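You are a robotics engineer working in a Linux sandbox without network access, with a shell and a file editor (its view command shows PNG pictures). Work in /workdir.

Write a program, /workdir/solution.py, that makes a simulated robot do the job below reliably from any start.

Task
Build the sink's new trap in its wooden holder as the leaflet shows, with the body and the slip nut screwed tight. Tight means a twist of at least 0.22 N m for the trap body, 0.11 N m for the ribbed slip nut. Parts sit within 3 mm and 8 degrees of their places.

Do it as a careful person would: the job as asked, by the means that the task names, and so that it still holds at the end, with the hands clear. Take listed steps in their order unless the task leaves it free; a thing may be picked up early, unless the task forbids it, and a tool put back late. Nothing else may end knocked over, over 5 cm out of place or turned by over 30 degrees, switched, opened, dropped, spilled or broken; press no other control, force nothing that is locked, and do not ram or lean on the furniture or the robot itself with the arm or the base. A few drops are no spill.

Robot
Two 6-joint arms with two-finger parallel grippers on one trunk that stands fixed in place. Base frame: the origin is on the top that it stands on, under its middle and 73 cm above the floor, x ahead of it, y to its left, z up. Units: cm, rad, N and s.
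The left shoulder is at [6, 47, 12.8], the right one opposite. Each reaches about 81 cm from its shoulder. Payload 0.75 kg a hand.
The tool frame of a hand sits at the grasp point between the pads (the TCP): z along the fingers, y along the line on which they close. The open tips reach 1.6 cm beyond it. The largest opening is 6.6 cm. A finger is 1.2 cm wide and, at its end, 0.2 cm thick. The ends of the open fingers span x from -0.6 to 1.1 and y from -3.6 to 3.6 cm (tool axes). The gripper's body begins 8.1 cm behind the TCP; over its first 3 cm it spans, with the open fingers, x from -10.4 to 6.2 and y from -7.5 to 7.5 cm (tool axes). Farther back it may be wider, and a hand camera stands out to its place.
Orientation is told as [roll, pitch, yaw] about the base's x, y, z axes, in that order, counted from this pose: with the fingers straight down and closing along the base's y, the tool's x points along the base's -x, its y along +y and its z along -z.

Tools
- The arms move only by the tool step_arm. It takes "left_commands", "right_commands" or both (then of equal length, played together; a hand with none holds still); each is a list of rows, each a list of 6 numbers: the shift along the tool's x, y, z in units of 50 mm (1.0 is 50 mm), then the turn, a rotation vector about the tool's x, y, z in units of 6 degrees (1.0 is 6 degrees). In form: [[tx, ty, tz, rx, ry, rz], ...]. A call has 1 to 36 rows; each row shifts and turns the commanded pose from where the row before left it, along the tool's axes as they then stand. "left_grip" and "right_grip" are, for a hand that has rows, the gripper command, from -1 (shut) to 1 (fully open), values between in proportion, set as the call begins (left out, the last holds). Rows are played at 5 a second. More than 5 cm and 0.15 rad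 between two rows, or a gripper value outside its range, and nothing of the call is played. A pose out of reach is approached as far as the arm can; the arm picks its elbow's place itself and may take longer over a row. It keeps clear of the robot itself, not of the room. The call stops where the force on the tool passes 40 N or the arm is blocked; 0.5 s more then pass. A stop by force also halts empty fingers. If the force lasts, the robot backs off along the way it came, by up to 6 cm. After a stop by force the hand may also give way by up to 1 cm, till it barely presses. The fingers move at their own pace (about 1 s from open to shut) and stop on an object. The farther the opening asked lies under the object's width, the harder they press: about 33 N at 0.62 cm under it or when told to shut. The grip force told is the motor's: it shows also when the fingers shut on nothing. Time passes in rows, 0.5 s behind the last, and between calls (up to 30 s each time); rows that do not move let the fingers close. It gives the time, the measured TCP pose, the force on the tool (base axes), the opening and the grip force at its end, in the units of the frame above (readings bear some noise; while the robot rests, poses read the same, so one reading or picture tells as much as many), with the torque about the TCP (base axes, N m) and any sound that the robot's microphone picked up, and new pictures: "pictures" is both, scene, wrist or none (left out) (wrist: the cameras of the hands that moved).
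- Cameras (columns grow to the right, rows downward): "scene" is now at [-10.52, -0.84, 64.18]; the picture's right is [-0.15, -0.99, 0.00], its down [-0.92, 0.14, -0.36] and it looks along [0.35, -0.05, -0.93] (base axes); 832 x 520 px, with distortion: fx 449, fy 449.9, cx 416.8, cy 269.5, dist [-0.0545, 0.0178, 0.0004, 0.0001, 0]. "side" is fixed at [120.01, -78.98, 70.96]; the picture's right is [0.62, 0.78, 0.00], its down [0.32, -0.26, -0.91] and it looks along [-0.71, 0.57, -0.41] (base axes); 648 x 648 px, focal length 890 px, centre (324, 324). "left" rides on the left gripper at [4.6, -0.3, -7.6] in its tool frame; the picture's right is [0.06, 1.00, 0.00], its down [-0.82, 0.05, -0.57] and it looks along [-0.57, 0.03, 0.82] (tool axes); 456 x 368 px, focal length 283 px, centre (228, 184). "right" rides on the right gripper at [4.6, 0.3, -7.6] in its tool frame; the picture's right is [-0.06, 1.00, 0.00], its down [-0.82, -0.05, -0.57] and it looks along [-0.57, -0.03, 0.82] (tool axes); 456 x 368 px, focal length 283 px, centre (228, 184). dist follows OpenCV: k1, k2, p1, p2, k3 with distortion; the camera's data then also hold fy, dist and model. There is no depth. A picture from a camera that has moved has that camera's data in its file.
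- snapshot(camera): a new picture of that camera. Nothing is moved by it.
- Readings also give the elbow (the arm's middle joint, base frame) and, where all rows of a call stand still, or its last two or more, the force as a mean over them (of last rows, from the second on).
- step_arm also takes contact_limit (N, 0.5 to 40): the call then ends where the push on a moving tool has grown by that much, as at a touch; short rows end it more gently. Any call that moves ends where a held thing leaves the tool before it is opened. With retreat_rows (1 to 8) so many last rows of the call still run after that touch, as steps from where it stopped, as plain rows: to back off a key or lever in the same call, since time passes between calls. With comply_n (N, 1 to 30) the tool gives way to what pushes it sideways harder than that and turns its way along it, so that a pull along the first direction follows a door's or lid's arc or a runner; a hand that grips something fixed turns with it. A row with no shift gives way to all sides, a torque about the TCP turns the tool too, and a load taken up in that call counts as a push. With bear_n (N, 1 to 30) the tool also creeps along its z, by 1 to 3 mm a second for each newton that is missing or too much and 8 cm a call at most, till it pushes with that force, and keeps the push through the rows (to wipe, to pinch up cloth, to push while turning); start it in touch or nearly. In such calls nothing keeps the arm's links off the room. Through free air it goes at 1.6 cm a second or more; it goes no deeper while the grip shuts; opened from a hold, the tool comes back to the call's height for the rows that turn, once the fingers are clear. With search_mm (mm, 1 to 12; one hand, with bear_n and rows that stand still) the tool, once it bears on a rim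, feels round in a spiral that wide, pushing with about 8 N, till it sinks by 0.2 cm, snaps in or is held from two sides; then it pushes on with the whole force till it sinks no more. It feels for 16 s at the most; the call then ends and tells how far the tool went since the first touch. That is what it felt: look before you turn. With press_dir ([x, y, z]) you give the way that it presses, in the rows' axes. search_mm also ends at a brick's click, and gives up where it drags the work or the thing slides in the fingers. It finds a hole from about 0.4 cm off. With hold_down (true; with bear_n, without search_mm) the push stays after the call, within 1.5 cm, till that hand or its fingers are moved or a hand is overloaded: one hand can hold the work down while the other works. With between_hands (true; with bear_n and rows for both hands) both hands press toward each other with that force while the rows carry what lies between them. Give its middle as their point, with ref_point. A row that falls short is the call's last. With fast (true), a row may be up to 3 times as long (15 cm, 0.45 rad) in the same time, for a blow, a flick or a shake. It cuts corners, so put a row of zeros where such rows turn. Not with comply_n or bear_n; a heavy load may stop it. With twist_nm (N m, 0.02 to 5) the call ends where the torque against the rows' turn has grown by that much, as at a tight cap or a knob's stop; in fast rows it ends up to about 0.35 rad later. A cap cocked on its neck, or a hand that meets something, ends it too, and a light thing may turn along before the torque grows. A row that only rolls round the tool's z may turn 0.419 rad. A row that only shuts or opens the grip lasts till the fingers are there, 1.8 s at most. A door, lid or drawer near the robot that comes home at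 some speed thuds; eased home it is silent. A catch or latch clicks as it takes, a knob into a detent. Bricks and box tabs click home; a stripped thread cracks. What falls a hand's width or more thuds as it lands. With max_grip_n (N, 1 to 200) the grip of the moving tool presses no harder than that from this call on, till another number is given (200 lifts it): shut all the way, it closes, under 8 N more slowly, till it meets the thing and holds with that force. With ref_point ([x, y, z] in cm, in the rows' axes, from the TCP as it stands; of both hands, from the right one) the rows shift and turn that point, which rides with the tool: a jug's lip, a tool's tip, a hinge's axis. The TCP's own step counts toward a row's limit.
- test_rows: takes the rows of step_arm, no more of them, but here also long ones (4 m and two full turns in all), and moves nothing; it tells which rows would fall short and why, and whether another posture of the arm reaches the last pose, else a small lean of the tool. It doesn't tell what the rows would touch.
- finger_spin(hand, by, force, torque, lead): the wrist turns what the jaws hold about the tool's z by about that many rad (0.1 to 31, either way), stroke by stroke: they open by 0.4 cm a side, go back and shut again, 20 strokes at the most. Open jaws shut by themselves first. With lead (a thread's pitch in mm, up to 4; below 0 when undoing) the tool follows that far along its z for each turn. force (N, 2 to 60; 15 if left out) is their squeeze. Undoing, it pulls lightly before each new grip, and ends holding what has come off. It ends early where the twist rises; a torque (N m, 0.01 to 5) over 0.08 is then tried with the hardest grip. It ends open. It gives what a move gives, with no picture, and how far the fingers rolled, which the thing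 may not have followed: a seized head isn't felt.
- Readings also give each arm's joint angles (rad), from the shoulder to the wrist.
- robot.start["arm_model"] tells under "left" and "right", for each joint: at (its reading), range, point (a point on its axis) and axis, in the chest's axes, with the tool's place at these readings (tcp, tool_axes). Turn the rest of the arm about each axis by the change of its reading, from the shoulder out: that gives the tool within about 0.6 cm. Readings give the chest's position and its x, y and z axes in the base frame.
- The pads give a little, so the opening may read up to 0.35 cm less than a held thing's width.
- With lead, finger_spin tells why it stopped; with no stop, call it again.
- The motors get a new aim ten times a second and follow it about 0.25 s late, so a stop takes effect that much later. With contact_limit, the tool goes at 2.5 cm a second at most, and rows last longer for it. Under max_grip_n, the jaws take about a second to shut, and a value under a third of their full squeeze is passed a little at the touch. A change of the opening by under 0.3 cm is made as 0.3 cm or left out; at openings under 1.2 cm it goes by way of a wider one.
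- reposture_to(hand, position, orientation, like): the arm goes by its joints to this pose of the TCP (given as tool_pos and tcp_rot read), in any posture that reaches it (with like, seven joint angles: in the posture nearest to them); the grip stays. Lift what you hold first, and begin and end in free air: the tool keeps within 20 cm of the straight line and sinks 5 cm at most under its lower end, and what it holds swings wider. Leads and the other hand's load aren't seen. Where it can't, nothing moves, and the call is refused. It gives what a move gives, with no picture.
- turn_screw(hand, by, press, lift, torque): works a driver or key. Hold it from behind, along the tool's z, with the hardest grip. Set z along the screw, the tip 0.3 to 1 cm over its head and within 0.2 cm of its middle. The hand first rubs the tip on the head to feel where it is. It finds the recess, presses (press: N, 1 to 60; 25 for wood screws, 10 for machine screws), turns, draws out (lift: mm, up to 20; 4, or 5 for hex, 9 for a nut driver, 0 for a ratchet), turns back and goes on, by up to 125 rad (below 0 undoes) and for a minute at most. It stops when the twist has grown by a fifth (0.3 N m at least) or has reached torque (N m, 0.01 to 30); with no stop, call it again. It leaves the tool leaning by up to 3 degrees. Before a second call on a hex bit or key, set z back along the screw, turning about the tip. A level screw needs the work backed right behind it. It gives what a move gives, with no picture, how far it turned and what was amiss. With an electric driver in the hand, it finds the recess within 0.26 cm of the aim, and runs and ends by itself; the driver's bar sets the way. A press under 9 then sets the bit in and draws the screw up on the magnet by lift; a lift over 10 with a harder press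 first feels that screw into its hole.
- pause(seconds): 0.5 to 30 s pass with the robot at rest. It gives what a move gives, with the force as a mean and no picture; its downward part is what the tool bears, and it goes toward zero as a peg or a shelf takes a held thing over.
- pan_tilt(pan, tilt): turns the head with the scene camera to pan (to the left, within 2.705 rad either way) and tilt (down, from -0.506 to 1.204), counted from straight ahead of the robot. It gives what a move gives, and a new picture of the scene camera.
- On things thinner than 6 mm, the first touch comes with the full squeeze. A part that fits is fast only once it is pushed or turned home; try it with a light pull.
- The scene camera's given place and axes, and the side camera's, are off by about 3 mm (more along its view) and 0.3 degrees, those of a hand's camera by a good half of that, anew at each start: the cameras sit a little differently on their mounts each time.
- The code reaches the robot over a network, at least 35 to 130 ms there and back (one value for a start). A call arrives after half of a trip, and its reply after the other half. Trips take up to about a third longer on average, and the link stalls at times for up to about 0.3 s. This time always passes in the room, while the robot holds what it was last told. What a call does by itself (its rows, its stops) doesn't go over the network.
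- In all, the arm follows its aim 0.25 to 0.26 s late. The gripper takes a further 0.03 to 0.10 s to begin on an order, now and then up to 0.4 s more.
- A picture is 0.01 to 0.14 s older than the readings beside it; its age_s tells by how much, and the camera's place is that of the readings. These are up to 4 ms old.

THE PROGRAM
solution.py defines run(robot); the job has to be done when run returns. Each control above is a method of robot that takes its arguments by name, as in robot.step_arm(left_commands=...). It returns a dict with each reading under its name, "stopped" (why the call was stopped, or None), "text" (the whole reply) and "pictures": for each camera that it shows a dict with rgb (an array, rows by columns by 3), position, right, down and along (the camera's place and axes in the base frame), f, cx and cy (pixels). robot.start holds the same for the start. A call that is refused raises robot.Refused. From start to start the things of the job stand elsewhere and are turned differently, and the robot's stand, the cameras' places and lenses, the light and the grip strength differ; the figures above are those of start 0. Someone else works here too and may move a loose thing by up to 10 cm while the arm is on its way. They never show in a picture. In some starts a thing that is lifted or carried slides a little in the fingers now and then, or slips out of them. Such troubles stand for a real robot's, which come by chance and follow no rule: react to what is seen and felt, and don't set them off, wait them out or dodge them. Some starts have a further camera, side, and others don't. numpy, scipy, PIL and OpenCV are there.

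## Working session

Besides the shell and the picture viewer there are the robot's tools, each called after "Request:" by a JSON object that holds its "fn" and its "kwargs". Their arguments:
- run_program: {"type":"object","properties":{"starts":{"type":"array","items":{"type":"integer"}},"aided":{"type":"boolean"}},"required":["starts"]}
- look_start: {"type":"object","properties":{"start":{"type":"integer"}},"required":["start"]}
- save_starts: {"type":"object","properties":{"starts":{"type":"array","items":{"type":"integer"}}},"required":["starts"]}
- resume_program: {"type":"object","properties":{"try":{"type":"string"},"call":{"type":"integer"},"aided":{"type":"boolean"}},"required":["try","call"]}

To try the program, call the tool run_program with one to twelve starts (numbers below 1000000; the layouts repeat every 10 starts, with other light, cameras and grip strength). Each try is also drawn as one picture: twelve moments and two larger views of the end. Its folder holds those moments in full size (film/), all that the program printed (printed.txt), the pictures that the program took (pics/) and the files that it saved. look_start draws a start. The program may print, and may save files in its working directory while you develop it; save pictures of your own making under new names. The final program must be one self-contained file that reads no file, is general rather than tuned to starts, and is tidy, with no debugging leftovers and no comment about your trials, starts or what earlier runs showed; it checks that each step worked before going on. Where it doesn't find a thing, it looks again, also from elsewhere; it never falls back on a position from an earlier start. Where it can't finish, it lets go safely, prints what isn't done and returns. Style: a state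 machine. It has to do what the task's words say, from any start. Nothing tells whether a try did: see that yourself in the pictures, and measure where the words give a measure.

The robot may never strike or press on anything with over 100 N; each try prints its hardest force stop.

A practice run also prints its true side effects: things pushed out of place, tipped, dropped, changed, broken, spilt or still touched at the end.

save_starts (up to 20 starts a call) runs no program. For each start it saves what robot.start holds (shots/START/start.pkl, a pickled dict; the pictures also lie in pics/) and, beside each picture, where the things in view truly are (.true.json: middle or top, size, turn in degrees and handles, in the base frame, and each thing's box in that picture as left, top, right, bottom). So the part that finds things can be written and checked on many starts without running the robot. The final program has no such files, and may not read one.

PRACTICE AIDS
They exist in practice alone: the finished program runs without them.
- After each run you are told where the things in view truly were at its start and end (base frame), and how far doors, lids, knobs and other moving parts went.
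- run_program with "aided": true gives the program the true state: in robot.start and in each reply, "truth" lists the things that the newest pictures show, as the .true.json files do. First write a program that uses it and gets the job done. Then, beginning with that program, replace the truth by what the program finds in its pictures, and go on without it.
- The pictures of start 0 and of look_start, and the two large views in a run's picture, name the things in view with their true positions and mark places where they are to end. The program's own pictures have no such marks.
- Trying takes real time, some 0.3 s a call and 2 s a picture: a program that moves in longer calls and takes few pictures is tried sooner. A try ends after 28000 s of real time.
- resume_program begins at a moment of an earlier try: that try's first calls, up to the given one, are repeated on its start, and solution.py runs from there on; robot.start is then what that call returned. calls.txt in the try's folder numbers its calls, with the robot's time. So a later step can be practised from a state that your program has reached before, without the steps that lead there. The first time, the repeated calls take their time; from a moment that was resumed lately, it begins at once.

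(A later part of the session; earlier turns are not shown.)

```bash
cd /workdir/dev; cat s50_scene.py s60_bench.py
```

```text
# ---------------------------------------------------------------- finding things


def lattice(xs, ys, step):
    x, y = np.meshgrid(np.arange(xs[0], xs[1] + 1e-6, step), np.arange(ys[0], ys[1] + 1e-6, step), indexing="ij")
    return np.stack([x, y, np.zeros_like(x)], -1)


def disc(radius):
    return cv2.getStructuringElement(cv2.MORPH_ELLIPSE, (2 * radius + 1, 2 * radius + 1))


class Scan:
    """Looks through one view for things on the table, by their colours and edges."""

    STEP = 0.5
    GRID = lattice((-35, 65), (-75, 75), STEP)

    def __init__(self, view, table, known):
        self.view = view
        bare = self.GRID[(np.abs(self.GRID - (14, 0, 0)) < (15, 40, 1)).all(-1) | (distance(table, self.GRID[..., :2]) < -4)][::7]
        shades = np.log(view.smooth + 6)
        shades -= np.median(view.sample(shades, view.project(bare[view.sees(bare, known)])), axis=0)
        nearby = (2 * round(view.focal[0] / view.eye[2]) + 1,) * 2
        warm, red, light = shades[..., 0] - shades[..., 2], shades[..., 0] - shades[..., 1], shades.mean(2)
        table = (np.abs(warm) < 0.17) & (light > -0.7)
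        reddish = (red > 0.35) & (red > 0.65 * warm)
        masks = {"table": table, "red": reddish, "wood": (warm > 0.55) & (red > 0.2) & ~reddish,
                 "dark": (light < cv2.blur(light, nearby) - 0.15) & (light < -0.15) & ~reddish,
                 "pale": (~table & (warm <= 0.55)) * np.clip(1.4 + light, 0.6, 1.0), "paper": ~table & (light > -0.4)}
        self.masks = {name: mask.astype(np.float32) for name, mask in masks.items()}

    def share(self, colour, points, known=()):
        """How much of this colour shows at the points, where no known body is in the way."""
        shares = self.view.sample(self.masks[colour], self.view.project(points))
        shares[shares > 0] *= self.view.sees(points[shares > 0], known)
        return shares

    def patches(self, colour, height, closing, opening):
        """The outlines of this colour's patches, as if they lay at that height."""
        mask = (self.share(colour, self.GRID + UP * height) > 0.5).astype(np.uint8)
        mask = cv2.morphologyEx(cv2.morphologyEx(mask, cv2.MORPH_CLOSE, disc(closing)), cv2.MORPH_OPEN, disc(opening))
        lines = cv2.findContours(mask, cv2.RETR_EXTERNAL, cv2.CHAIN_APPROX_SIMPLE)[0]
        return [self.GRID[line[:, 0, 1], line[:, 0, 0], :2].astype(np.float32) for line in lines]

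    def table_points(self):
        return [patch for patch in self.patches("table", 0.0, 1, 5) if cv2.contourArea(patch) > 30]

    def leaflet(self, table):
        """Its bottom edge is a long line with table before it and a broad sheet of paper behind."""
        blue = self.share("table", self.GRID)
        sheet = ((self.share("paper", self.GRID) > 0.5) | ~self.view.shows(self.GRID)).astype(np.uint8)
        sheet = cv2.morphologyEx(cv2.morphologyEx(sheet, cv2.MORPH_CLOSE, disc(1)), cv2.MORPH_OPEN, disc(8))
        paper = sheet * self.share("paper", self.GRID) * (distance(table, self.GRID[..., :2]) < -2) - blue
        best = Body("leaflet", SHAPES["leaflet"], pose())
        for yaw in np.radians(np.arange(0, 360, 3)):
            along, across, _ = np.moveaxis(lattice((-22, 22), (-22, 22), self.STEP) @ about_z(yaw), -1, 0)
            strips = [(np.abs(along - side) < 1.25) & (np.abs(across) < 21) for side in (1.25, -1.25)]
            behind, before = (cv2.filter2D(mask.astype(np.float32), -1, strip / strip.sum())
                              for mask, strip in zip((paper, blue), strips))
            score = behind * before * (self.GRID @ about_z(yaw)[:, 0] > 0)
            if score.max() > best.support:
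                best.support, best.frame = score.max(), pose(self.GRID.reshape(-1, 3)[score.argmax()], about_z(yaw))
        return best

    def wooden(self, name, table, least_area, most_area, long_axis):
        """The wooden thing of this size whose edges fit best."""
        found = []
        for patch in self.patches("wood", 0.8, 2, 1):
            if least_area < cv2.contourArea(cv2.convexHull(patch)) < most_area and distance(table, patch).max() < 1:
                middle, size, angle = cv2.minAreaRect(patch)
                yaw = math.radians(angle) + (size[0] < size[1]) * math.pi / 2 - long_axis
                body = Body(name, SHAPES[name], pose(middle + (0,), about_z(yaw)), spread(0.5, yaw=0.06))
                Fit(self.view, [body]).solve()
                found.append(body)
        return max(found, key=lambda body: body.support * min(body.seen, 40), default=None)

    def spots(self, colour, height, table, known):
        """Places, one for each cell of a grid, where something of this colour shows with some table round it."""
        points = self.GRID + UP * height
        inner = cv2.blur(self.share(colour, points, known) * (distance(table, self.GRID[..., :2]) < 0), (9, 9))
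        around = cv2.blur(self.share("table", points), (25, 25))
        return self.GRID[::8, ::8][((inner > 0.06) & (around > 0.2))[::8, ::8]]

    def covers(self, name, lies, spot, known):
        """Each lie of a part, moved to where near the spot it has the right colour, which ends where the part does.

        Returns them as (cover from 0 to 1, body), the best first.
        """
        part, eye, found = PARTS[name], self.view.eye, []
        height = np.mean([carry(lie, UP * part.height / 2)[2] for lie in lies])
        points = lattice((-10, 10), (-10, 10), 0.25) + spot + UP * height
        shares = self.share(part.colour, points, known)
        shadows = eye + (points[9:-9, 9:-9] - eye) * eye[2] / (eye[2] - height)
        for lie in lies:
            body = Body(name, SHAPES[name], pose(spot) @ lie)
            inside = body.hides(shadows.reshape(-1, 3), eye).reshape(shadows.shape[:2])
            near, band = (cv2.dilate(inside.astype(np.uint8), disc(width)) > 0 for width in (1, 5))
            cover, spill = (cv2.matchTemplate(shares, where.astype(np.float32), cv2.TM_CCORR) / max(1, where.sum())
                            for where in (inside, band & ~near))
            scores = cover * (1 - spill)
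            best = np.unravel_index(scores.argmax(), scores.shape)
            body.frame = pose(np.r_[(np.array(best) - 9) * 0.25, 0.0]) @ body.frame
            found.append((float(scores.max()), body))
        return sorted(found, key=lambda trial: -trial[0])

    def candidates(self, name, lies, table, known):
        """The poses of a part that suit the colours best, as (cover, body); lies are its poses about the origin."""
        part, places, found = PARTS[name], [], []
        spots = self.spots(part.colour, carry(lies[0], UP * part.height / 2)[2], table, known)
        if len(lies) > 1:
            spots = sorted(spots, key=lambda spot: -self.covers(name, lies[::8], spot, known)[0][0])[:20]
        for trials in sorted((self.covers(name, lies, spot, known) for spot in spots), key=lambda trials: -trials[0][0]):
            place = trials[0][1].frame[:3, 3]
            if len(places) < 20 and trials[0][0] > 0.1 and all(norm(place - other) > 1.0 for other in places):
                places.append(place)
                found += trials[:3]
        return found

    def colour_of(self, body, known):
        """The share of a part in sight that has its colour."""
        points = carry(body.frame, body.corners * (0.91, 0.91, 1.0))
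        points = points[self.view.sees(points, known)]
        return float(self.share(PARTS[body.name].colour, points).mean()) if len(points) > 5 else 0.0


# ---------------------------------------------------------------- what is known of the table


class Bench:
    """Where the things are, kept up to date from the pictures."""

    def __init__(self, arms):
        self.fixed = [Body("pole", SHAPES["pole"], pose())]
        self.fixed += [Body("arm foot", SHAPES["arm foot"], pose(arm.shoulder * (1, 1, 0))) for arm in arms]
        self.things = {}
        self.stack = []
        self.table_points = [arm.shoulder[:2] + circle(4)[:, :2] for arm in arms]
        self.table = planes_round(np.vstack(self.table_points))

    def bodies(self, but=()):
        return [body for name, body in self.things.items() if name not in but] + self.fixed

    def axis(self, height):
        return self.things["holder"].frame[:3, 3] + UP * height

    def clearance(self, points, but=()):
        return min(body.clearance(points) for body in self.bodies(but))

    def loosen(self, name, height=None):
        """Allows for a stacked part having been touched: it may lean about the pocket, or about its own foot."""
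        body = self.things[name]
        if height is not None:
            body.frame = pose(self.axis(height), about_z(heading(body.frame)))
        swing = lever(UP * (body.frame[2, 3] - 1.0))
        body.doubt = (swing @ spread(tilt=0.02) @ swing.T
                      + spread(0.07, 0.08, 0.03 if name == "seal" else 0.015, 0.15 * (name == "body")))

    def gap_under(self, body, swell=1.0):
        """How far a part's lowest points are over the table, or over the holder or the seal's rest if these are under it."""
        corners = carry(body.frame, body.corners * (swell, swell, 1.0))
        bottom = corners[:, 2].min()
        spots = corners[corners[:, 2] < bottom + 0.5] * (1, 1, 0)
        props = [self.things[name] for name in ("holder", "rest") if name in self.things]
        return bottom - max((height for height in (0.56, REST_HEIGHT, 2.02) for prop in props
                             if prop.clearance(spots + UP * (height - 0.1)) < 0), default=0.0)

    # ---- finding things

    def scan(self, view):
        return Scan(view, self.table, self.bodies())

    def find_fixtures(self, scan):
        self.table_points += scan.table_points()
        self.table = planes_round(np.vstack(self.table_points))
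        leaflet = scan.leaflet(self.table)
        if leaflet.support > max([0.2] + [body.support for body in self.fixed]):
            self.fixed = [body for body in self.fixed if body.name != "leaflet"] + [leaflet]
        holder = scan.wooden("holder", self.table, 110, 260, 0.0)
        if holder and sighted(holder):
            holder.doubt = spread()
            self.things["holder"] = holder

    def find_rest(self, scan):
        rest = scan.wooden("rest", self.table, 12, 50, math.pi / 2)
        if rest and rest.support > 0.35 and rest.seen > 20 and self.things["holder"].clearance(carry(rest.frame, [UP * 0.3])) > 0:
            rest.doubt = spread(0.35, yaw=0.03)
            self.things["rest"] = rest

    def find_parts(self, scan):
        """Looks for all parts standing on the table, and takes the clearest sightings first."""
        self.find_rest(scan)
        for least in (0.45, 0.12):
            found = [sighting for name in PARTS if name not in self.things for sighting in self.sightings(scan, name)]
            for likeness, body in sorted(found, key=lambda sighting: -sighting[0]):
                if likeness > least and body.name not in self.things and self.may_be_there(body):
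                    body.doubt = spread(0.4, yaw=0.15 * (body.name == "body"))
                    self.things[body.name] = body

    def find_stray(self, scan, name):
        """The sightings of a part that may lie anywhere and anyhow, as (likeness, body), the clearest first."""
        if name == "seal":
            self.find_rest(scan)
        found = [sighting for sighting in self.sightings(scan, name, stray=True) if self.may_be_there(sighting[1])]
        return sorted(found + self.sightings_on_stack(scan, name), key=lambda sighting: -sighting[0])

    def sightings(self, scan, name, stray=False):
        found = []
        for lies in ways_to_rest(name, [0.0, *FALLS[name]] if stray else [0.0]):
            for cover, body in scan.candidates(name, lies, self.table, self.bodies(but=("rest", "holder"))):
                body.doubt = spread(0.3, yaw=0.12 * (len(lies) > 1))
                if stray:
                    self.prop_up(body, scan.view.eye)
                fit = Fit(scan.view, [body], self.bodies(but=("rest",)))
                fit.solve()
                found.append((cover * body.support * min(1.0, body.seen / 25), body))
        return found

    def prop_up(self, body, eye):
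        """Lifts a part along the line of sight onto what it lies on. If it touches something, it may be tilted."""
        sight, lift = eye - body.frame[:3, 3], -self.gap_under(body)
        if self.clearance(carry(body.frame, body.corners)) < 0.4:
            body.doubt = body.doubt + spread(0.0, 0.3, 0.1)
        elif fallen(body):
            body.doubt = body.doubt + spread(0.0, 0.05, 0.03)
        if lift > 0.3:
            body.frame = pose(sight * lift / sight[2]) @ body.frame

    def sightings_on_stack(self, scan, name):
        part, found = PARTS[name], []
        yaws = np.arange(12) * math.pi / 6 if name == "body" else [0.0]
        tilts = [np.zeros(3)] + ([] if name == "body" else list(circle(6) * 0.2))
        for height, yaw, tilt in itertools.product({part.home, part.lands, part.mouth}, yaws, tilts):
            body = Body(name, SHAPES[name], pose(self.axis(height), turn(tilt) @ about_z(yaw)),
                        spread(0.3, 0.25, 0.07, 0.2 * (name == "body")))
            Fit(scan.view, [body], self.bodies()).solve()
            found.append((0.7 * scan.colour_of(body, self.bodies()) * body.support * min(1.0, body.seen / 60), body))
        return found

    def may_be_there(self, body):
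        if self.gap_under(body, 0.7) < -0.9 or "rest" in self.things and self.gap_under(body, 1.2) > 0.6:
            return False
        others = self.bodies(but=("rest", "holder"))
        return (min(other.clearance(carry(body.frame, body.corners)) for other in others) > -0.7
                and body.clearance(np.vstack([carry(other.frame, other.corners) for other in others])) > -0.7
                and distance(self.table, body.frame[:2, 3]) < -1)

    # ---- with a hand's camera

    def look(self, hand):
        """Takes a picture and fits to it the held part, the hand's pose and the things. Returns the view."""
        view = hand.picture()
        if hand.held:
            swing = lever(hand.held.frame[:3, 3] - PAD)
            slide = swing @ np.diag([0.3, 0.0, 0.5, 0.0, 0.1, 0.0]) ** 2 @ swing.T
            self.refit(view, hand.held, [hand.fingers()], spread(0.1, 0.1, 0.02, 0.02), slide + spread(0.03, 0.0, 0.01, 0.03),
                       4 * slide + spread(0.1, 0.0, 0.03, 0.15))
        bodies, shifts = self.first_fit(hand, view)
        kept = [body for body in bodies if body in shifts or self.sought_nearby(view, body)]
        slopes = hand.set_in_room(view)
        prior, fit = view.doubt, Fit(view, kept, self.bodies(but=[body.name for body in kept]))
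        fit.place(np.concatenate([shifts.get(mover, np.zeros(6)) for mover in fit.movers]))
        if fit.refine() > 0.42:
            fit.keep()
            hand.learn(view, slopes, prior)
            for body in filter(sighted, fit.bodies):
                if body.name not in self.stack + ["holder"]:
                    body.doubt = body.doubt + spread(0.008 * norm(body.frame[:3, 3] - view.eye), yaw=0.01)
        else:
            fit.undo()
        return view

    def first_fit(self, hand, view):
        """Moves the view to where the things fit it best, allowing if need be for a hand that has gone astray.

        Returns the things in sight, and the shifts that this takes of the view and of those that are sighted.
        """
        trials = []
        for doubt in (hand.doubt, hand.doubt + hand.ASTRAY):
            hand.doubt = doubt
            hand.set_in_room(view)
            fit = Fit(view, list(self.things.values()), self.fixed)
            score, found = fit.solve() - 0.05 * len(trials), view.frame
            shifts = {mover: shift for mover, shift in zip(fit.movers, fit.state.reshape(-1, 6))
                      if mover is view or sighted(mover)}
            fit.undo()
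            trials.append((score, doubt, found, shifts) if len(shifts) > 1 else (-len(trials), doubt, view.frame, {}))
            if sum(body.seen * (0.15 - (body not in shifts)) for body in fit.bodies) >= 0:
                break
        _, hand.doubt, view.frame, shifts = max(trials, key=lambda trial: trial[0])
        view.doubt = spread()
        return fit.bodies, shifts

    def sought_nearby(self, view, body):
        body.support = 0.0
        if body.seen < 40 or body.name == "holder":
            return False
        wider = spread(0.25, 0.1, 0.03) if body.name in self.stack else spread(0.45, yaw=0.1 * (lean(body.frame) > 0.2))
        return self.refit(view, body, self.bodies(), wider, keep=False)

    @staticmethod
    def refit(view, body, others, *extras, keep=True):
        """Fits one body with more and more doubt, till it is sighted; otherwise it stays as it was."""
        doubt = body.doubt
        for extra in extras:
            body.doubt = doubt + extra
            fit = Fit(view, [body], others)
            fit.solve()
            if sighted(body):
                if keep:
                    fit.keep()
                return True
            fit.undo()
        body.doubt = doubt
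        return False

    def darkness(self, view, frame):
        """How much of the seal's top shows dark if it is at this pose on the cup; 0 if too little of it is in sight."""
        cup = self.things["cup"]
        top, rim = carry(frame, circle(60) * SEAL_WALL + UP * 0.3), carry(cup.frame, circle(60) * 2.25 + UP * 6.0)
        top, rim = (view.sample(view.smooth, view.project(points[view.sees(points, [cup])])).mean(1) for points in (top, rim))
        return float((top < 0.5 * np.percentile(rim, 70)).mean()) if min(len(top), len(rim)) >= 12 else 0.0

    def read_yaw(self, view, name, period):
        """Finds how a part is turned from its one piece that is not round."""
        body = self.things[name]
        others = self.bodies()
        turned = [Body(name, body.pieces[1:], body.frame @ pose(axes=about_z(yaw)), spread(0.03, yaw=0.03))
                  for yaw in np.arange(0, period, period / 24)]
        others = [other for other in others if other is not body] + [Body(name, body.pieces[:1], body.frame)]
        view.doubt = spread()
        best = max(turned, key=lambda piece: Fit(view, [piece], others).search())
        Fit(view, [best], others).refine()
        if best.support > 0.5 and best.seen >= 12:
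            body.frame = pose(body.frame[:3, 3], best.frame[:3, :3])
            return True
        return False
```

```bash
cd /workdir/dev; cat s70_plan.py
```

```text
# ---------------------------------------------------------------- planning


class Grip:
    """A way to take a part: the tool's axes, and its offset from the part's origin."""

    def __init__(self, body, axes, offset, opening=FULL_OPENING):
        self.body, self.axes, self.offset, self.opening = body, axes, offset, opening

    def pose(self, above=0.0):
        return pose(self.body.frame[:3, 3] + self.offset + UP * above, self.axes)

    def leaning(self, angle):
        """The same grip with the hand leant back about the pads, which takes the arm farther."""
        axes = self.axes @ leaning(angle)
        return Grip(self.body, axes, self.offset + (self.axes - axes) @ PAD + UP * 0.3 * abs(angle), self.opening)


def leaning(angle):
    """The turn, in the tool's axes, that leans the hand toward its camera's side."""
    return turn([0.0, -angle, 0.0])


def rightings(name, axis):
    """For a part with this axis in the tool's frame: the tilts at which the hand can set it down, each with its lean."""
    held, period = math.atan2(axis[0], -axis[2]), math.pi * (1 if name in TWO_ENDED else 2)
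    ways = [(tilt, wrap(side * tilt - held, period)) for tilt in [0.0, *FALLS[name]] for side in ((1, -1) if tilt else (1,))]
    return [(tilt, angle) for tilt, angle in ways if -0.75 < angle < 1.05]


class Planner:
    """Chooses poses and ways on which a hand and its load keep clear of everything."""

    ROLLS = np.arange(-5, 6) * 0.5
    LEANS = (0.0, 0.17, 0.34, 0.5)
    MOST_ROLL = 2.8
    HOVER = 6.5
    ELBOW_OVERHANG = 8.0

    def __init__(self, bench):
        self.bench = bench
        self.shunned = []

    def clearance(self, hand, tools, opening=None, but=()):
        """The least clearance at these poses of the tool. A wall may stand not far beyond the table's edge."""
        points = hand_points(hand.opening if opening is None else opening)
        over_table = min(carry(tool, points[points[:, 2] < -3])[:, 2].min() for tool in tools)
        if hand.held:
            points = np.vstack([points, carry(hand.held.frame, hand.held.corners)])
        overhang = distance(self.bench.table, np.array([hand.arm.elbow(tool) for tool in tools])).max()
        return min(self.bench.clearance(np.vstack([carry(tool, points) for tool in tools]), but),
                   self.ELBOW_OVERHANG - overhang, over_table)

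    def room(self, hand, tools, opening=None, but=()):
        """That clearance, or less than zero if one of the poses is out of reach."""
        if any(hand.arm.spare_reach(tool) < 1.0 or abs(hand.arm.roll(tool)) > self.MOST_ROLL
               or norm(hand.arm.to_wrist(tool)[:2]) < 11.0 for tool in tools):
            return -1.0
        return self.clearance(hand, tools, opening, but)

    def route(self, hand, goal, start=None):
        """The shortest way to the goal with room enough, as a list of poses, or None."""
        arm, start = hand.arm, hand.pose if start is None else start
        ends = [start[:3, 3], goal[:3, 3]]
        rolls = [arm.roll(start), arm.roll(goal)]
        wanted = min(2.0, 0.85 * min(self.clearance(hand, [start]), self.room(hand, [goal])))
        heights = (12.0, 17.0, 22.0, 27.0)
        overs = [[arm.upright(np.r_[end[:2], max(height, end[2])], roll) for height in heights]
                 for end, roll in zip(ends, rolls)]
        middles = [arm.upright(spot + UP * height, roll) for spot in lattice((6, 30), (-30, 30), 6.0).reshape(-1, 3)
                   for height in heights for roll in {0.0, rolls[1]}]
        ways = [[]] + [[via] for via in overs[0] + overs[1] + middles] + [list(pair) for pair in zip(*overs)]
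        ways += [[overs[0][0], via, overs[1][0]] for via in middles]

        def length(way):
            return sum(norm(b[:3, 3] - a[:3, 3]) + 2.0 for a, b in zip([start] + way, way + [goal]))

        def is_clear(a, b):
            count = int(norm(b[:3, 3] - a[:3, 3]) / 2 + abs(arm.roll(b) - arm.roll(a)) * 4) + 2
            return self.clearance(hand, arm.between(a, b, np.linspace(0, 1, count)[1:])) >= wanted

        for way in sorted(ways, key=length):
            if wanted > 0 and all(self.room(hand, [via]) >= wanted for via in way):
                if all(is_clear(a, b) for a, b in zip([start] + way, way + [goal])):
                    return way + [goal]
        return None

    def best_of(self, hand, options, least=0.4):
        """Of (score, room, poses, choice), the best choice that the hand can get to and through."""
        def merit(option):
            return option[0] - 2.0 * sum(norm(twist_between(option[2][0], tool) * TURN_WEIGHT) < 14 for tool in self.shunned)

        for _, _, poses, choice in sorted((option for option in options if option[1] > least), key=merit, reverse=True)[:10]:
            way = self.route(hand, poses[0])
            if way and hand.can_go(*way, *poses[1:]):
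                return choice
        return None

    def leans(self, hand, part):
        """The leans of the hand with which it reaches well enough to put this part in its place."""
        tool = hand.arm.upright(self.bench.axis(part.mouth + part.grip + 3.0), 0.0)
        return [angle for angle in self.LEANS if hand.arm.spare_reach(tool @ pose(axes=leaning(angle))) > 3.0]

    def standing_grips(self, hand, body):
        """Grips from above, as (merit, grip). The seal is taken by its wall, where it juts out if it is on its rest."""
        part, spot, rest = PARTS[body.name], body.frame[:3, 3], self.bench.things.get("rest")
        turns = [hand.arm.upright(spot, roll)[:3, :3] for roll in self.ROLLS]
        if body.name == "seal" and rest and spot[2] > 0.9 and rest.clearance(spot[None]) < 1.0:
            turns = [about_z(heading(rest.frame) + side * math.pi / 2) @ FINGERS_DOWN for side in (-1, 1)]
        turns = [turn_onto(UP, body.frame[:3, 2]) @ axes for axes in turns]
        if body.name == "seal":
            grips = [Grip(body, axes, axes @ (-0.35, side * SEAL_WALL, -part.grip), 1.4) for axes in turns for side in (-1, 1)]
        else:
            grips = [Grip(body, axes, axes @ (-0.05 if part.twist else -0.3, 0.0, -part.grip)) for axes in turns]
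        far_enough = self.leans(hand, part)
        return [(-4.0 * angle - 5.0 * (angle not in far_enough) - 8.0 * self.shortfall(grip), grip.leaning(angle))
                for grip in grips for angle in self.LEANS]

    def shortfall(self, grip):
        """How far above their depth the fingertips are stopped by what the part lies on."""
        tips = carry(grip.pose(), [(0.35, side * (grip.opening / 2 + 0.1), 1.6) for side in (-1, 1)])
        return next((lift for lift in np.arange(0.0, 1.0, 0.05) if tips[:, 2].min() + lift >= 0
                     and self.bench.clearance(tips + UP * lift, but=(grip.body.name,)) >= 0), 1.0)

    def fallen_grips(self, hand, body):
        """Grips across a part that has fallen over, as (merit, grip); best are those that let it be set upright."""
        axis, falls = body.frame[:3, 2], FALLS[body.name]
        waist = falls[min(falls, key=lambda tilt: abs(tilt - tilt_of(body.frame)))]
        turns = [about_z(math.atan2(axis[1], axis[0]) + half) @ FINGERS_DOWN for half in (0.0, math.pi)]
        if lean(body.frame) < 0.15:
            turns = [hand.arm.upright(body.frame[:3, 3], roll)[:3, :3] for roll in self.ROLLS]
        grips = []
        for upright, angle in itertools.product(turns, np.arange(-0.7, 1.01, 0.1)):
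            axes = upright @ leaning(angle)
            for tilt, then in rightings(body.name, axis @ axes)[:1]:
                strain = max(abs(angle - 0.15), abs(then - 0.15))
                grips.append((-6.0 * tilt - 4.0 * strain, Grip(body, axes, axis * waist - axes @ (0.3, 0.0, 0.8))))
        return grips

    def grip_options(self, hand, body):
        options, thin = [], body.name == "seal"
        for merit, grip in self.fallen_grips(hand, body) if fallen(body) else self.standing_grips(hand, body):
            poses = [grip.pose(self.HOVER), grip.pose(self.HOVER / 2), grip.pose(0.7 * thin)]
            room = self.room(hand, poses, grip.opening, but=(body.name, "rest" if thin else None))
            score = min(room, 2.5) + 0.5 * min(hand.arm.spare_reach(poses[0]), 4.0) - 0.4 * abs(hand.arm.roll(poses[0]))
            options.append((score + merit, room, [poses[0], poses[-1]], grip))
        return options

    def grip_for(self, hand, body):
        return self.best_of(hand, self.grip_options(hand, body), least=0.25)

    def putting_options(self, hand, seat, above):
        """Ways to bring the held part down onto a seat, each with the turn about the seat's axis as its choice."""
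        options = []
        for yaw in np.arange(12) * math.pi / 6:
            if hand.held.name != "cup" or abs(wrap(yaw, math.pi / 3)) < 0.01:
                tool = seat @ pose(axes=about_z(yaw)) @ inverse(hand.held.frame)
                room = self.room(hand, [raised(tool, above), raised(tool, above / 2), tool], but=self.bench.stack + ["holder"])
                score = min(room, 2.5) + 0.5 * min(hand.arm.spare_reach(raised(tool, above)), 4.0)
                options.append((score - 0.6 * abs(hand.arm.roll(tool)), room, [raised(tool, above), tool],
                                pose(axes=about_z(yaw))))
        return options

    def free_spot(self, hand):
        """A roomy place on the table at which to set the held part down as upright as can be, as the part's pose."""
        arm, held = hand.arm, hand.held
        spots = [spot for spot in lattice((-6, 36), (-42, 42), 3.0).reshape(-1, 3)
                 if distance(self.bench.table, spot[:2]) < -9 and 24 < norm((spot - arm.shoulder)[:2]) < 48]
        scores = np.array([self.bench.clearance(circle(12) * 7.0 + spot + UP * 0.3) - 0.03 * norm(spot - hand.pose[:3, 3])
                           for spot in spots])
        for _, angle in rightings(held.name, held.frame[:3, 2]):
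            options = []
            for index, roll in itertools.product(np.argsort(-scores)[:24], self.ROLLS):
                axes = arm.upright(spots[index], roll)[:3, :3] @ leaning(angle) @ held.frame[:3, :3]
                seat = pose(spots[index]) @ resting(held.name, axes)
                tools = [raised(seat, above) @ inverse(held.frame) for above in (4.0, 0.4)]
                room = self.room(hand, tools)
                score = scores[index] + min(room, 2.5) + 0.5 * min(arm.spare_reach(tools[0]), 4.0) - 0.6 * abs(roll)
                options.append((score, room, tools, seat))
            seat = self.best_of(hand, options, least=0.8)
            if seat is not None:
                return seat
        return None

    def viewpoint(self, hand, body, back, over, roll=0.0):
        """A pose for the tool, about so far back from the body and over its foot, from which its camera sees it well."""
        options = []
        for turned, farther in itertools.product(self.ROLLS, (0.0, 3.0, 6.0, 10.0, 14.0)):
            tool = hand.arm.upright(body.frame[:3, 3] + UP * (over + 0.5 * farther), turned)
            tool[:3, 3] += tool[:3, 0] * (back + farther)
            room = self.room(hand, [tool])
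            if room > 2.0:
                view = hand.carry_view(copy.copy(hand.camera), tool)
                edges = carry(body.frame, body.edges(view.eye, 1.0)[0])
                seen = view.sees(edges, self.bench.bodies(but=(body.name,))).mean()
                options.append((4 * seen - abs(turned - roll) - 0.15 * farther, room, [tool], tool))
        return self.best_of(hand, options)

    def stroke(self, hand, spot):
        """The longest run of wrist rolls with room for them at this spot, from its first to its last."""
        rolls = np.arange(2.4, -2.41, -0.2)
        clear = [self.room(hand, [hand.arm.upright(spot, roll + beyond) for beyond in (0.1, -0.3)], FULL_OPENING,
                           but=self.bench.stack) > 1.0 for roll in rolls]
        runs = [[roll for roll, _ in run] for free, run in itertools.groupby(zip(rolls, clear), lambda pair: pair[1]) if free]
        run = max(runs, key=len, default=[0.4, -0.4])
        return run[0], run[-1]
```

```bash
cd /workdir/dev; cat s80_job.py
```

```text
# ---------------------------------------------------------------- the job


class Setback(Exception):
    """A step did not go as meant."""


class Job:
    """The state machine: each state is a method that returns the next state."""

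    MOST_DETOURS = 14

    def __init__(self, robot):
        self.robot = robot
        self.hands = [Hand(robot, side) for side in ("left", "right")]
        self.bench = Bench([hand.arm for hand in self.hands])
        self.planner = Planner(self.bench)
        self.todo = list(PARTS)
        self.detours = collections.Counter()
        self.hand, self.grip, self.guesses = self.hands[0], None, []
        self.turned, self.idle_twists = 0.0, []

    def run(self):
        state = self.survey
        while state:
            state = self.attempt(state)

    def attempt(self, state):
        self.detours[self.name] += {self.recover: 1, self.set_down: 1, self.find: 3}.get(state, 0)
        if self.detours[self.name] > self.MOST_DETOURS:
            state = self.finish
        try:
            return state()
        except (Setback, self.robot.Refused) as reason:
            print("setback while at %s (%s): %s" % (state.__name__, self.name, reason))
            return None if state == self.finish else self.recover

    @property
    def name(self):
        return self.todo[0] if self.todo else "end"

    @property
    def part(self):
        return PARTS[self.name]

    # ---- helpers

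    def travel(self, hand, goal):
        way = self.planner.route(hand, goal)
        if way is None:
            raise Setback("no clear way")
        stopped = hand.move(*way)
        if stopped:
            self.planner.shunned.append(goal)
            raise Setback(stopped)

    def park(self, hand):
        side = np.sign(hand.arm.shoulder[1])
        spots = [hand.arm.upright(np.array([x, side * y, 26.0]), 0.0) for x, y in ((24, 36), (20, 30), (14, 26))]
        spot = max(spots, key=lambda spot: min(3.0, self.planner.room(hand, [spot])))
        if norm(hand.miss(spot)) > 3.0:
            self.travel(hand, spot)

    def take_turn(self, hand):
        """Makes this the working hand; the first time, it learns from the holder where it truly is."""
        for other in self.hands:
            if other is not hand:
                self.park(other)
        self.hand = hand
        if hand.calibrated:
            return
        holder, mounted, sightings = self.bench.things["holder"], False, 0
        for back, over, roll in ((7, 17, 0.0), (5, 12, 1.0), (5, 14, -1.0), (9, 15, 0.5), (9, 20, -0.5)):
            mounted = mounted or hand.find_mount()
            sightings += bool(self.look_at(holder, back, over, roll)) and sighted(holder)
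            if sightings == 3:
                hand.calibrated = True
                return
        raise Setback("the hand's camera does not find the holder")

    def look_at(self, body, back, over, roll=0.0):
        """Returns the view, or None if there is no place from which to see the body."""
        spot = self.planner.viewpoint(self.hand, body, back, over, roll)
        if spot is None:
            return None
        self.travel(self.hand, spot)
        return self.bench.look(self.hand)

    def head_picture(self, pan):
        return View(self.robot.pan_tilt(pan=pan, tilt=1.2)["pictures"]["scene"])

    def head_view(self, pan):
        """A picture from the head, brought into line with what is known."""
        view = self.head_picture(pan)
        view.doubt = spread(0.3, 0.3, 0.005, 0.005)
        known = [Body(body.name, body.pieces, body.frame, body.doubt) for body in self.bench.things.values()]
        fit = Fit(view, known, self.bench.fixed)
        if fit.solve() < 0.35:
            fit.undo()
        view.doubt = spread()
        return view

    def lose(self, body, reason):
        """Ends the step: the part is to be sought anew, first about this body."""
        if body.name in self.bench.stack:
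            self.bench.stack.remove(body.name)
        self.bench.things[body.name], self.guesses = body, [body]
        raise Setback(reason)

    def confirm(self, body):
        self.bench.look(self.hand)
        if not sighted(body):
            self.lose(body, "it is not where it was seen")

    def grasp(self, force):
        hand = self.hand
        hand.shut(force)
        hand.held = self.bench.things.pop(self.name)
        hand.held.frame = inverse(hand.pose) @ hand.held.frame
        hand.held.doubt = spread(0.12, 0.08, 0.02)
        if self.name != "seal":
            hand.held.frame[1, 3] = 0.0
        self.feel_hold()

    def feel_hold(self):
        hand = self.hand
        if hand.opening < self.part.width:
            spot, hand.held = hand.load[:3, 3], None
            over_stack = norm((spot - self.bench.axis(0))[:2]) < 3.0
            spot = self.bench.axis(min(spot[2], self.part.mouth)) if over_stack else spot * (1, 1, 0)
            self.lose(Body(self.name, SHAPES[self.name], pose(spot)), "the fingers are empty")

    def see_hold(self):
        self.feel_hold()
        self.bench.look(self.hand)
        if not sighted(self.hand.held):
            raise Setback("the held part is not seen as expected")

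    def release(self):
        hand, body = self.hand, self.hand.held
        body.frame, hand.held = hand.load, None
        body.doubt = spread(0.2, yaw=0.08 * (body.name == "body"))
        self.bench.things[body.name] = body
        hand.open(2.6 if body.name == "seal" else FULL_OPENING)
        return body

    def feel_for_pocket(self):
        """Turns the cup to and fro on the pocket's mouth till it sinks in, and so learns how it is turned in the fingers."""
        hand = self.hand
        start = hand.load
        for angle in [0.05] * 4 + [-0.05] * 12 + [0.05] * 15:
            step = np.r_[0.5 * (self.bench.axis(0) - hand.load[:3, 3])[:2], 0.0, UP * angle]
            hand.shift(lever(hand.pose[:3, 3] - hand.load[:3, 3]) @ step)
            for _ in range(4):
                if hand.load[2, 3] < start[2, 3] - 0.25:
                    hand.held.frame = hand.held.frame @ pose(axes=about_z(heading(start) - heading(hand.load) - 0.3 * angle))
                    return
                if hand.extra_push() < 4.0:
                    hand.shift([0, 0, -0.15, 0, 0, 0])
        raise Setback("the cup does not find the pocket")

    def rise_clear(self):
        """Goes straight up till the hand and its load are free of what stands round them."""
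        hand = self.hand
        for height in np.arange(0.0, 16.0, 1.5):
            higher = raised(hand.pose, height + 1.5)
            lowest = (carry(hand.load, hand.held.corners) if hand.held else carry(hand.pose, [(0, 0, 1.6)]))[:, 2].min()
            if hand.arm.spare_reach(higher) < 1.5 or (
                    lowest + height > 3.0 and self.planner.room(hand, [raised(hand.pose, height)]) > 2.0):
                break
        hand.rise(max(height, 1.5))

    # ---- states

    def survey(self):
        bench = self.bench
        bench.find_fixtures(bench.scan(self.head_picture(0.0)))
        for hand in self.hands:
            self.park(hand)
        for pan in (0.0, 0.7, -0.7):
            scan = bench.scan(self.head_picture(pan))
            bench.find_fixtures(scan)
            if "holder" in bench.things:
                bench.find_parts(scan)
                return self.choose
        raise Setback("the holder is not found")

    def choose(self):
        """Takes on the next part, with the hand that is best placed for it."""
        if not self.todo:
            return self.finish
        if self.guesses or self.name not in self.bench.things:
            return self.examine if self.guesses else self.find
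        body, scores = self.bench.things[self.name], {}
        for hand in self.hands:
            options = [option[0] for option in self.planner.grip_options(hand, body) if option[1] > 0.25]
            if options:
                scores[hand] = max(options) + 0.5 * hand.calibrated + 0.2 * (hand is self.hand)
        for hand in sorted(scores, key=scores.get, reverse=True):
            self.take_turn(hand)
            self.grip = self.planner.grip_for(hand, body)
            if self.grip:
                return self.pick
        return self.lose(body, "no hand can get at it")

    def find(self):
        """Looks round with the head for what may be the part; failing these, the whole table is to be examined."""
        bench, sightings = self.bench, []
        for hand in self.hands:
            self.park(hand)
        for pan in (0.0, 0.8, -0.8):
            sightings += bench.find_stray(bench.scan(self.head_view(pan)), self.name)
            if sightings and sightings[0][0] > 0.45:
                break
        for likeness, body in sorted(sightings, key=lambda sighting: -sighting[0]):
            if likeness > 0.12 and len(self.guesses) < 3 and all(apart(body, guess) > 5.0 for guess in self.guesses):
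                self.guesses.append(body)
        spots = sorted(lattice((-9, 42), (-42, 42), 16.8).reshape(-1, 3), key=lambda spot: norm(spot - bench.axis(0)))
        self.guesses += [Body(self.name, SHAPES[self.name], pose(spot)) for spot in spots
                         if distance(bench.table, spot[:2]) < 0 and bench.clearance(spot[None] + UP * 3.0) > 0]
        return self.choose

    def examine(self):
        """Looks from near by, round the next place where the part may be, for however it may lie."""
        bench, guess = self.bench, self.guesses.pop(0)
        bench.things[self.name] = guess
        self.take_turn(min(self.hands, key=lambda hand: norm(guess.frame[:3, 3] - hand.arm.shoulder) - 12 * (hand is self.hand)))
        self.hand.open()
        view = self.look_at(guess, 7.0, 16.0)
        del bench.things[self.name]
        for likeness, body in bench.find_stray(bench.scan(view), self.name)[:1] if view else ():
            if likeness > 0.2 and self.seen_again(body):
                self.guesses = []
                off = body.frame[:3, 3] - bench.axis(self.part.lands)
                if norm(off[:2]) < 0.35 and -1.7 < off[2] < 0.3 and tilt_of(body.frame) < 0.12:
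                    bench.stack.append(self.name)
                    return self.regrip if self.part.twist else self.check
        return self.choose

    def seen_again(self, body):
        """Takes a sighting for true if it holds from another side."""
        self.bench.things[self.name] = body
        body.doubt = 2 * body.doubt + spread(0.2)
        self.look_at(body, 7.0, 11.0, 1.0 if self.hand.arm.roll(self.hand.pose) < 0.4 else -0.5)
        if not sighted(body):
            del self.bench.things[self.name]
        return sighted(body)

    def pick(self):
        hand, grip, body = self.hand, self.grip, self.grip.body
        askew = tilt_of(body.frame) > 0.3
        hand.open(grip.opening)
        if self.name == "cup" and not askew:
            for roll in (0.0, 1.0, -1.0):
                view = self.look_at(body, 7.0, 9.0, roll)
                if not view or not sighted(body) or self.bench.read_yaw(view, "cup", math.pi / 3):
                    break
        self.travel(hand, grip.pose(self.planner.HOVER))
        for above in (3.0, 0.0):
            self.confirm(body)
            if not hand.lower_to(grip.pose(above), within=0.1) and hand.miss(grip.pose(above))[2] < -0.4:
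                raise Setback("the fingers met something")
        self.confirm(body)
        self.grasp(self.part.force)
        hand.rise(self.planner.HOVER)
        self.see_hold()
        return self.set_down if askew and self.name != "seal" else self.place

    def set_down(self):
        """Puts the held part on a free spot of the table, upright if the hand can turn it so far, to take it anew."""
        hand = self.hand
        seat = self.planner.free_spot(hand)
        if seat is None:
            raise Setback("no free spot on the table")
        self.travel(hand, raised(seat, 4.0) @ inverse(hand.held.frame))
        self.feel_hold()
        self.bench.look(hand)
        hand.lower_to(raised(seat, 0.8) @ inverse(hand.held.frame), within=0.3)
        hand.land(seat @ inverse(hand.held.frame))
        self.guesses = [self.release()]
        self.rise_clear()
        return self.choose

    def place(self):
        hand, part, bench = self.hand, self.part, self.bench
        guide, mouth = bench.things[part.on], part.mouth - part.lands

        def seat(above=0.0):
            return guide.frame @ pose(UP * (part.lands - guide.frame[2, 3] + above))

        turned = self.planner.best_of(hand, self.planner.putting_options(hand, seat(), mouth + 3.0))
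        if turned is None:
            return self.set_down

        def tool(above=0.0):
            aside = UP[[0, 2, 1]] * np.sign(hand.held.frame[1, 3]) * 0.12 * (self.name == "seal")
            return seat(above) @ turned @ inverse(hand.held.frame) @ pose(aside)

        self.travel(hand, tool(mouth + 3.0))
        self.see_hold()
        hand.lower_to(tool(mouth + 0.7))
        self.see_hold()
        allowed = 0.28 if part.twist and mouth < 1 else 0.4
        for aside in np.vstack([np.zeros((2, 3)), circle(6)[[0, 3, 1, 4, 2, 5]] * 0.12]):
            if hand.land(pose(aside) @ tool(), ledges=(mouth,)) > allowed:
                self.see_hold()
            above = -hand.miss(tool())[2]
            if above <= allowed:
                break
            if self.name == "cup" and above > mouth - 0.5:
                self.feel_for_pocket()
            else:
                hand.shift([0, 0, 0.7, 0, 0, 0])
        else:
            raise Setback("it sticks %.1f mm above its seat" % (-10 * hand.miss(tool())[2]))
        self.feel_hold()
        bench.stack.append(self.name)
        self.turned, self.idle_twists = 0.0, []
        if not part.twist:
            return self.check
        return self.screw if lean(hand.pose) < 0.08 else self.regrip

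    def screw(self):
        """One stroke of the wrist, down the thread."""
        hand, part = self.hand, self.part
        last = self.planner.stroke(hand, hand.pose[:3, 3])[1]
        while hand.arm.roll(hand.pose) - last > 0.1:
            angle = min(1.2, hand.arm.roll(hand.pose) - last)
            foot = hand.load[:3, 3]
            stopped = hand.roll_by(angle, 0.5 * (self.bench.axis(0) - foot)[:2], THREAD_LEAD * angle / (2 * math.pi),
                                   0.07 if foot[2] < part.home + 0.3 else 0.14, twist_nm=0.2)
            self.turned += angle
            if not stopped and hand.twist < self.idle_twist() + 0.15:
                self.idle_twists.append(hand.twist)
            elif self.tighten():
                return self.check
        if self.turned > 45:
            raise Setback("the thread does not take")
        return self.regrip

    def idle_twist(self):
        return float(np.median(self.idle_twists)) if self.idle_twists else 0.2

    def tighten(self):
        """Turns on in small steps till the twist, less the wrist's own friction, is well over what tight means."""
        most = 0.0
        for _ in range(16):
            self.hand.roll_by(0.025)
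            most = max(most, self.hand.twist - self.idle_twist())
            if most > 0.33:
                break
        print("%s: twist %.2f N m" % (self.name, most))
        return most > self.part.twist + 0.04

    def regrip(self):
        """Takes the part on the thread anew, with an upright hand and the wrist wound back."""
        hand, part = self.hand, self.part
        body = self.release() if hand.held else self.bench.things[self.name]
        self.bench.loosen(self.name, body.frame[2, 3])
        spot = carry(body.frame, UP * part.grip)
        if lean(hand.pose) < 0.08 and norm(hand.pose[:3, 3] - spot) < 1.5:
            hand.rise(1.5)
            first = self.planner.stroke(hand, spot)[0]
            hand.spin(hand.arm.roll(hand.pose) - first)
        else:
            self.rise_clear()
            hand = min(self.hands, key=lambda each: norm(spot - each.arm.shoulder))
            self.take_turn(hand)
            first = self.planner.stroke(hand, spot)[0]
            hand.open()
            self.travel(hand, hand.arm.upright(spot + UP * self.planner.HOVER, first))
            self.bench.look(hand)
            hand.lower_to(hand.arm.upright(carry(body.frame, UP * (part.grip + 2.0)), first), within=0.15)
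        self.bench.look(hand)
        if not hand.lower_to(hand.arm.upright(carry(body.frame, UP * part.grip), first), within=0.1):
            raise Setback("the fingers met something")
        self.grasp(200 if self.name == "body" else 16)
        return self.screw

    def seated(self, name, view):
        body, part = self.bench.things[name], PARTS[name]
        if name == "seal" and self.bench.darkness(view, body.frame) < 0.8:
            return False
        off = body.frame[:3, 3] - self.bench.axis(part.home)
        slack = 0.6 if name == "seal" else 0.25
        return sighted(body) and norm(off[:2]) < 0.35 and abs(off[2]) < slack and lean(body.frame) < 0.12 + slack / 4

    def check(self):
        """Lets go, and sees whether the part sits where it should."""
        hand, bench = self.hand, self.bench
        body = self.release() if hand.held else bench.things[self.name]
        bench.loosen(self.name, self.part.home)
        for name in bench.stack[:-1]:
            bench.loosen(name)
        self.rise_clear()
        if self.name == "seal":
            hand.rise(2.0)
            hand.open()
        view = bench.look(hand)
        for roll in (0.0, 1.0, -1.0):
            if self.seated(self.name, view):
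                self.todo.pop(0)
                return self.choose
            bench.loosen(self.name, self.part.home)
            view = self.look_at(body, 8.0, self.part.height + 7.0, roll) or bench.look(hand)
        return self.lose(body, "it does not sit in its place")

    def recover(self):
        hand, bench = self.hand, self.bench
        if "holder" not in bench.things or not any(each.calibrated for each in self.hands):
            return self.survey
        if hand.held and self.name in bench.stack:
            self.release()
        if hand.held:
            hand.shut(self.part.force)
            self.feel_hold()
        self.rise_clear()
        for name in bench.stack:
            bench.loosen(name)
        if self.name in bench.stack:
            return self.regrip if self.part.twist else self.check
        if not hand.held:
            return self.choose
        upright = abs(hand.held.frame[0, 2]) < 0.55 and hand.held.frame[2, 2] < 0
        return self.place if upright and self.detours[self.name] % 3 else self.set_down

    def finish(self):
        for name in self.todo:
            print("not done:", name)
        if self.hand.held and self.name not in self.bench.stack:
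            with contextlib.suppress(Setback, self.robot.Refused):
                self.set_down()
        for hand in self.hands:
            self.hand = hand
            hand.open()
            hand.held = None
            self.rise_clear()
            self.park(hand)


def run(robot):
    Job(robot).run()
```

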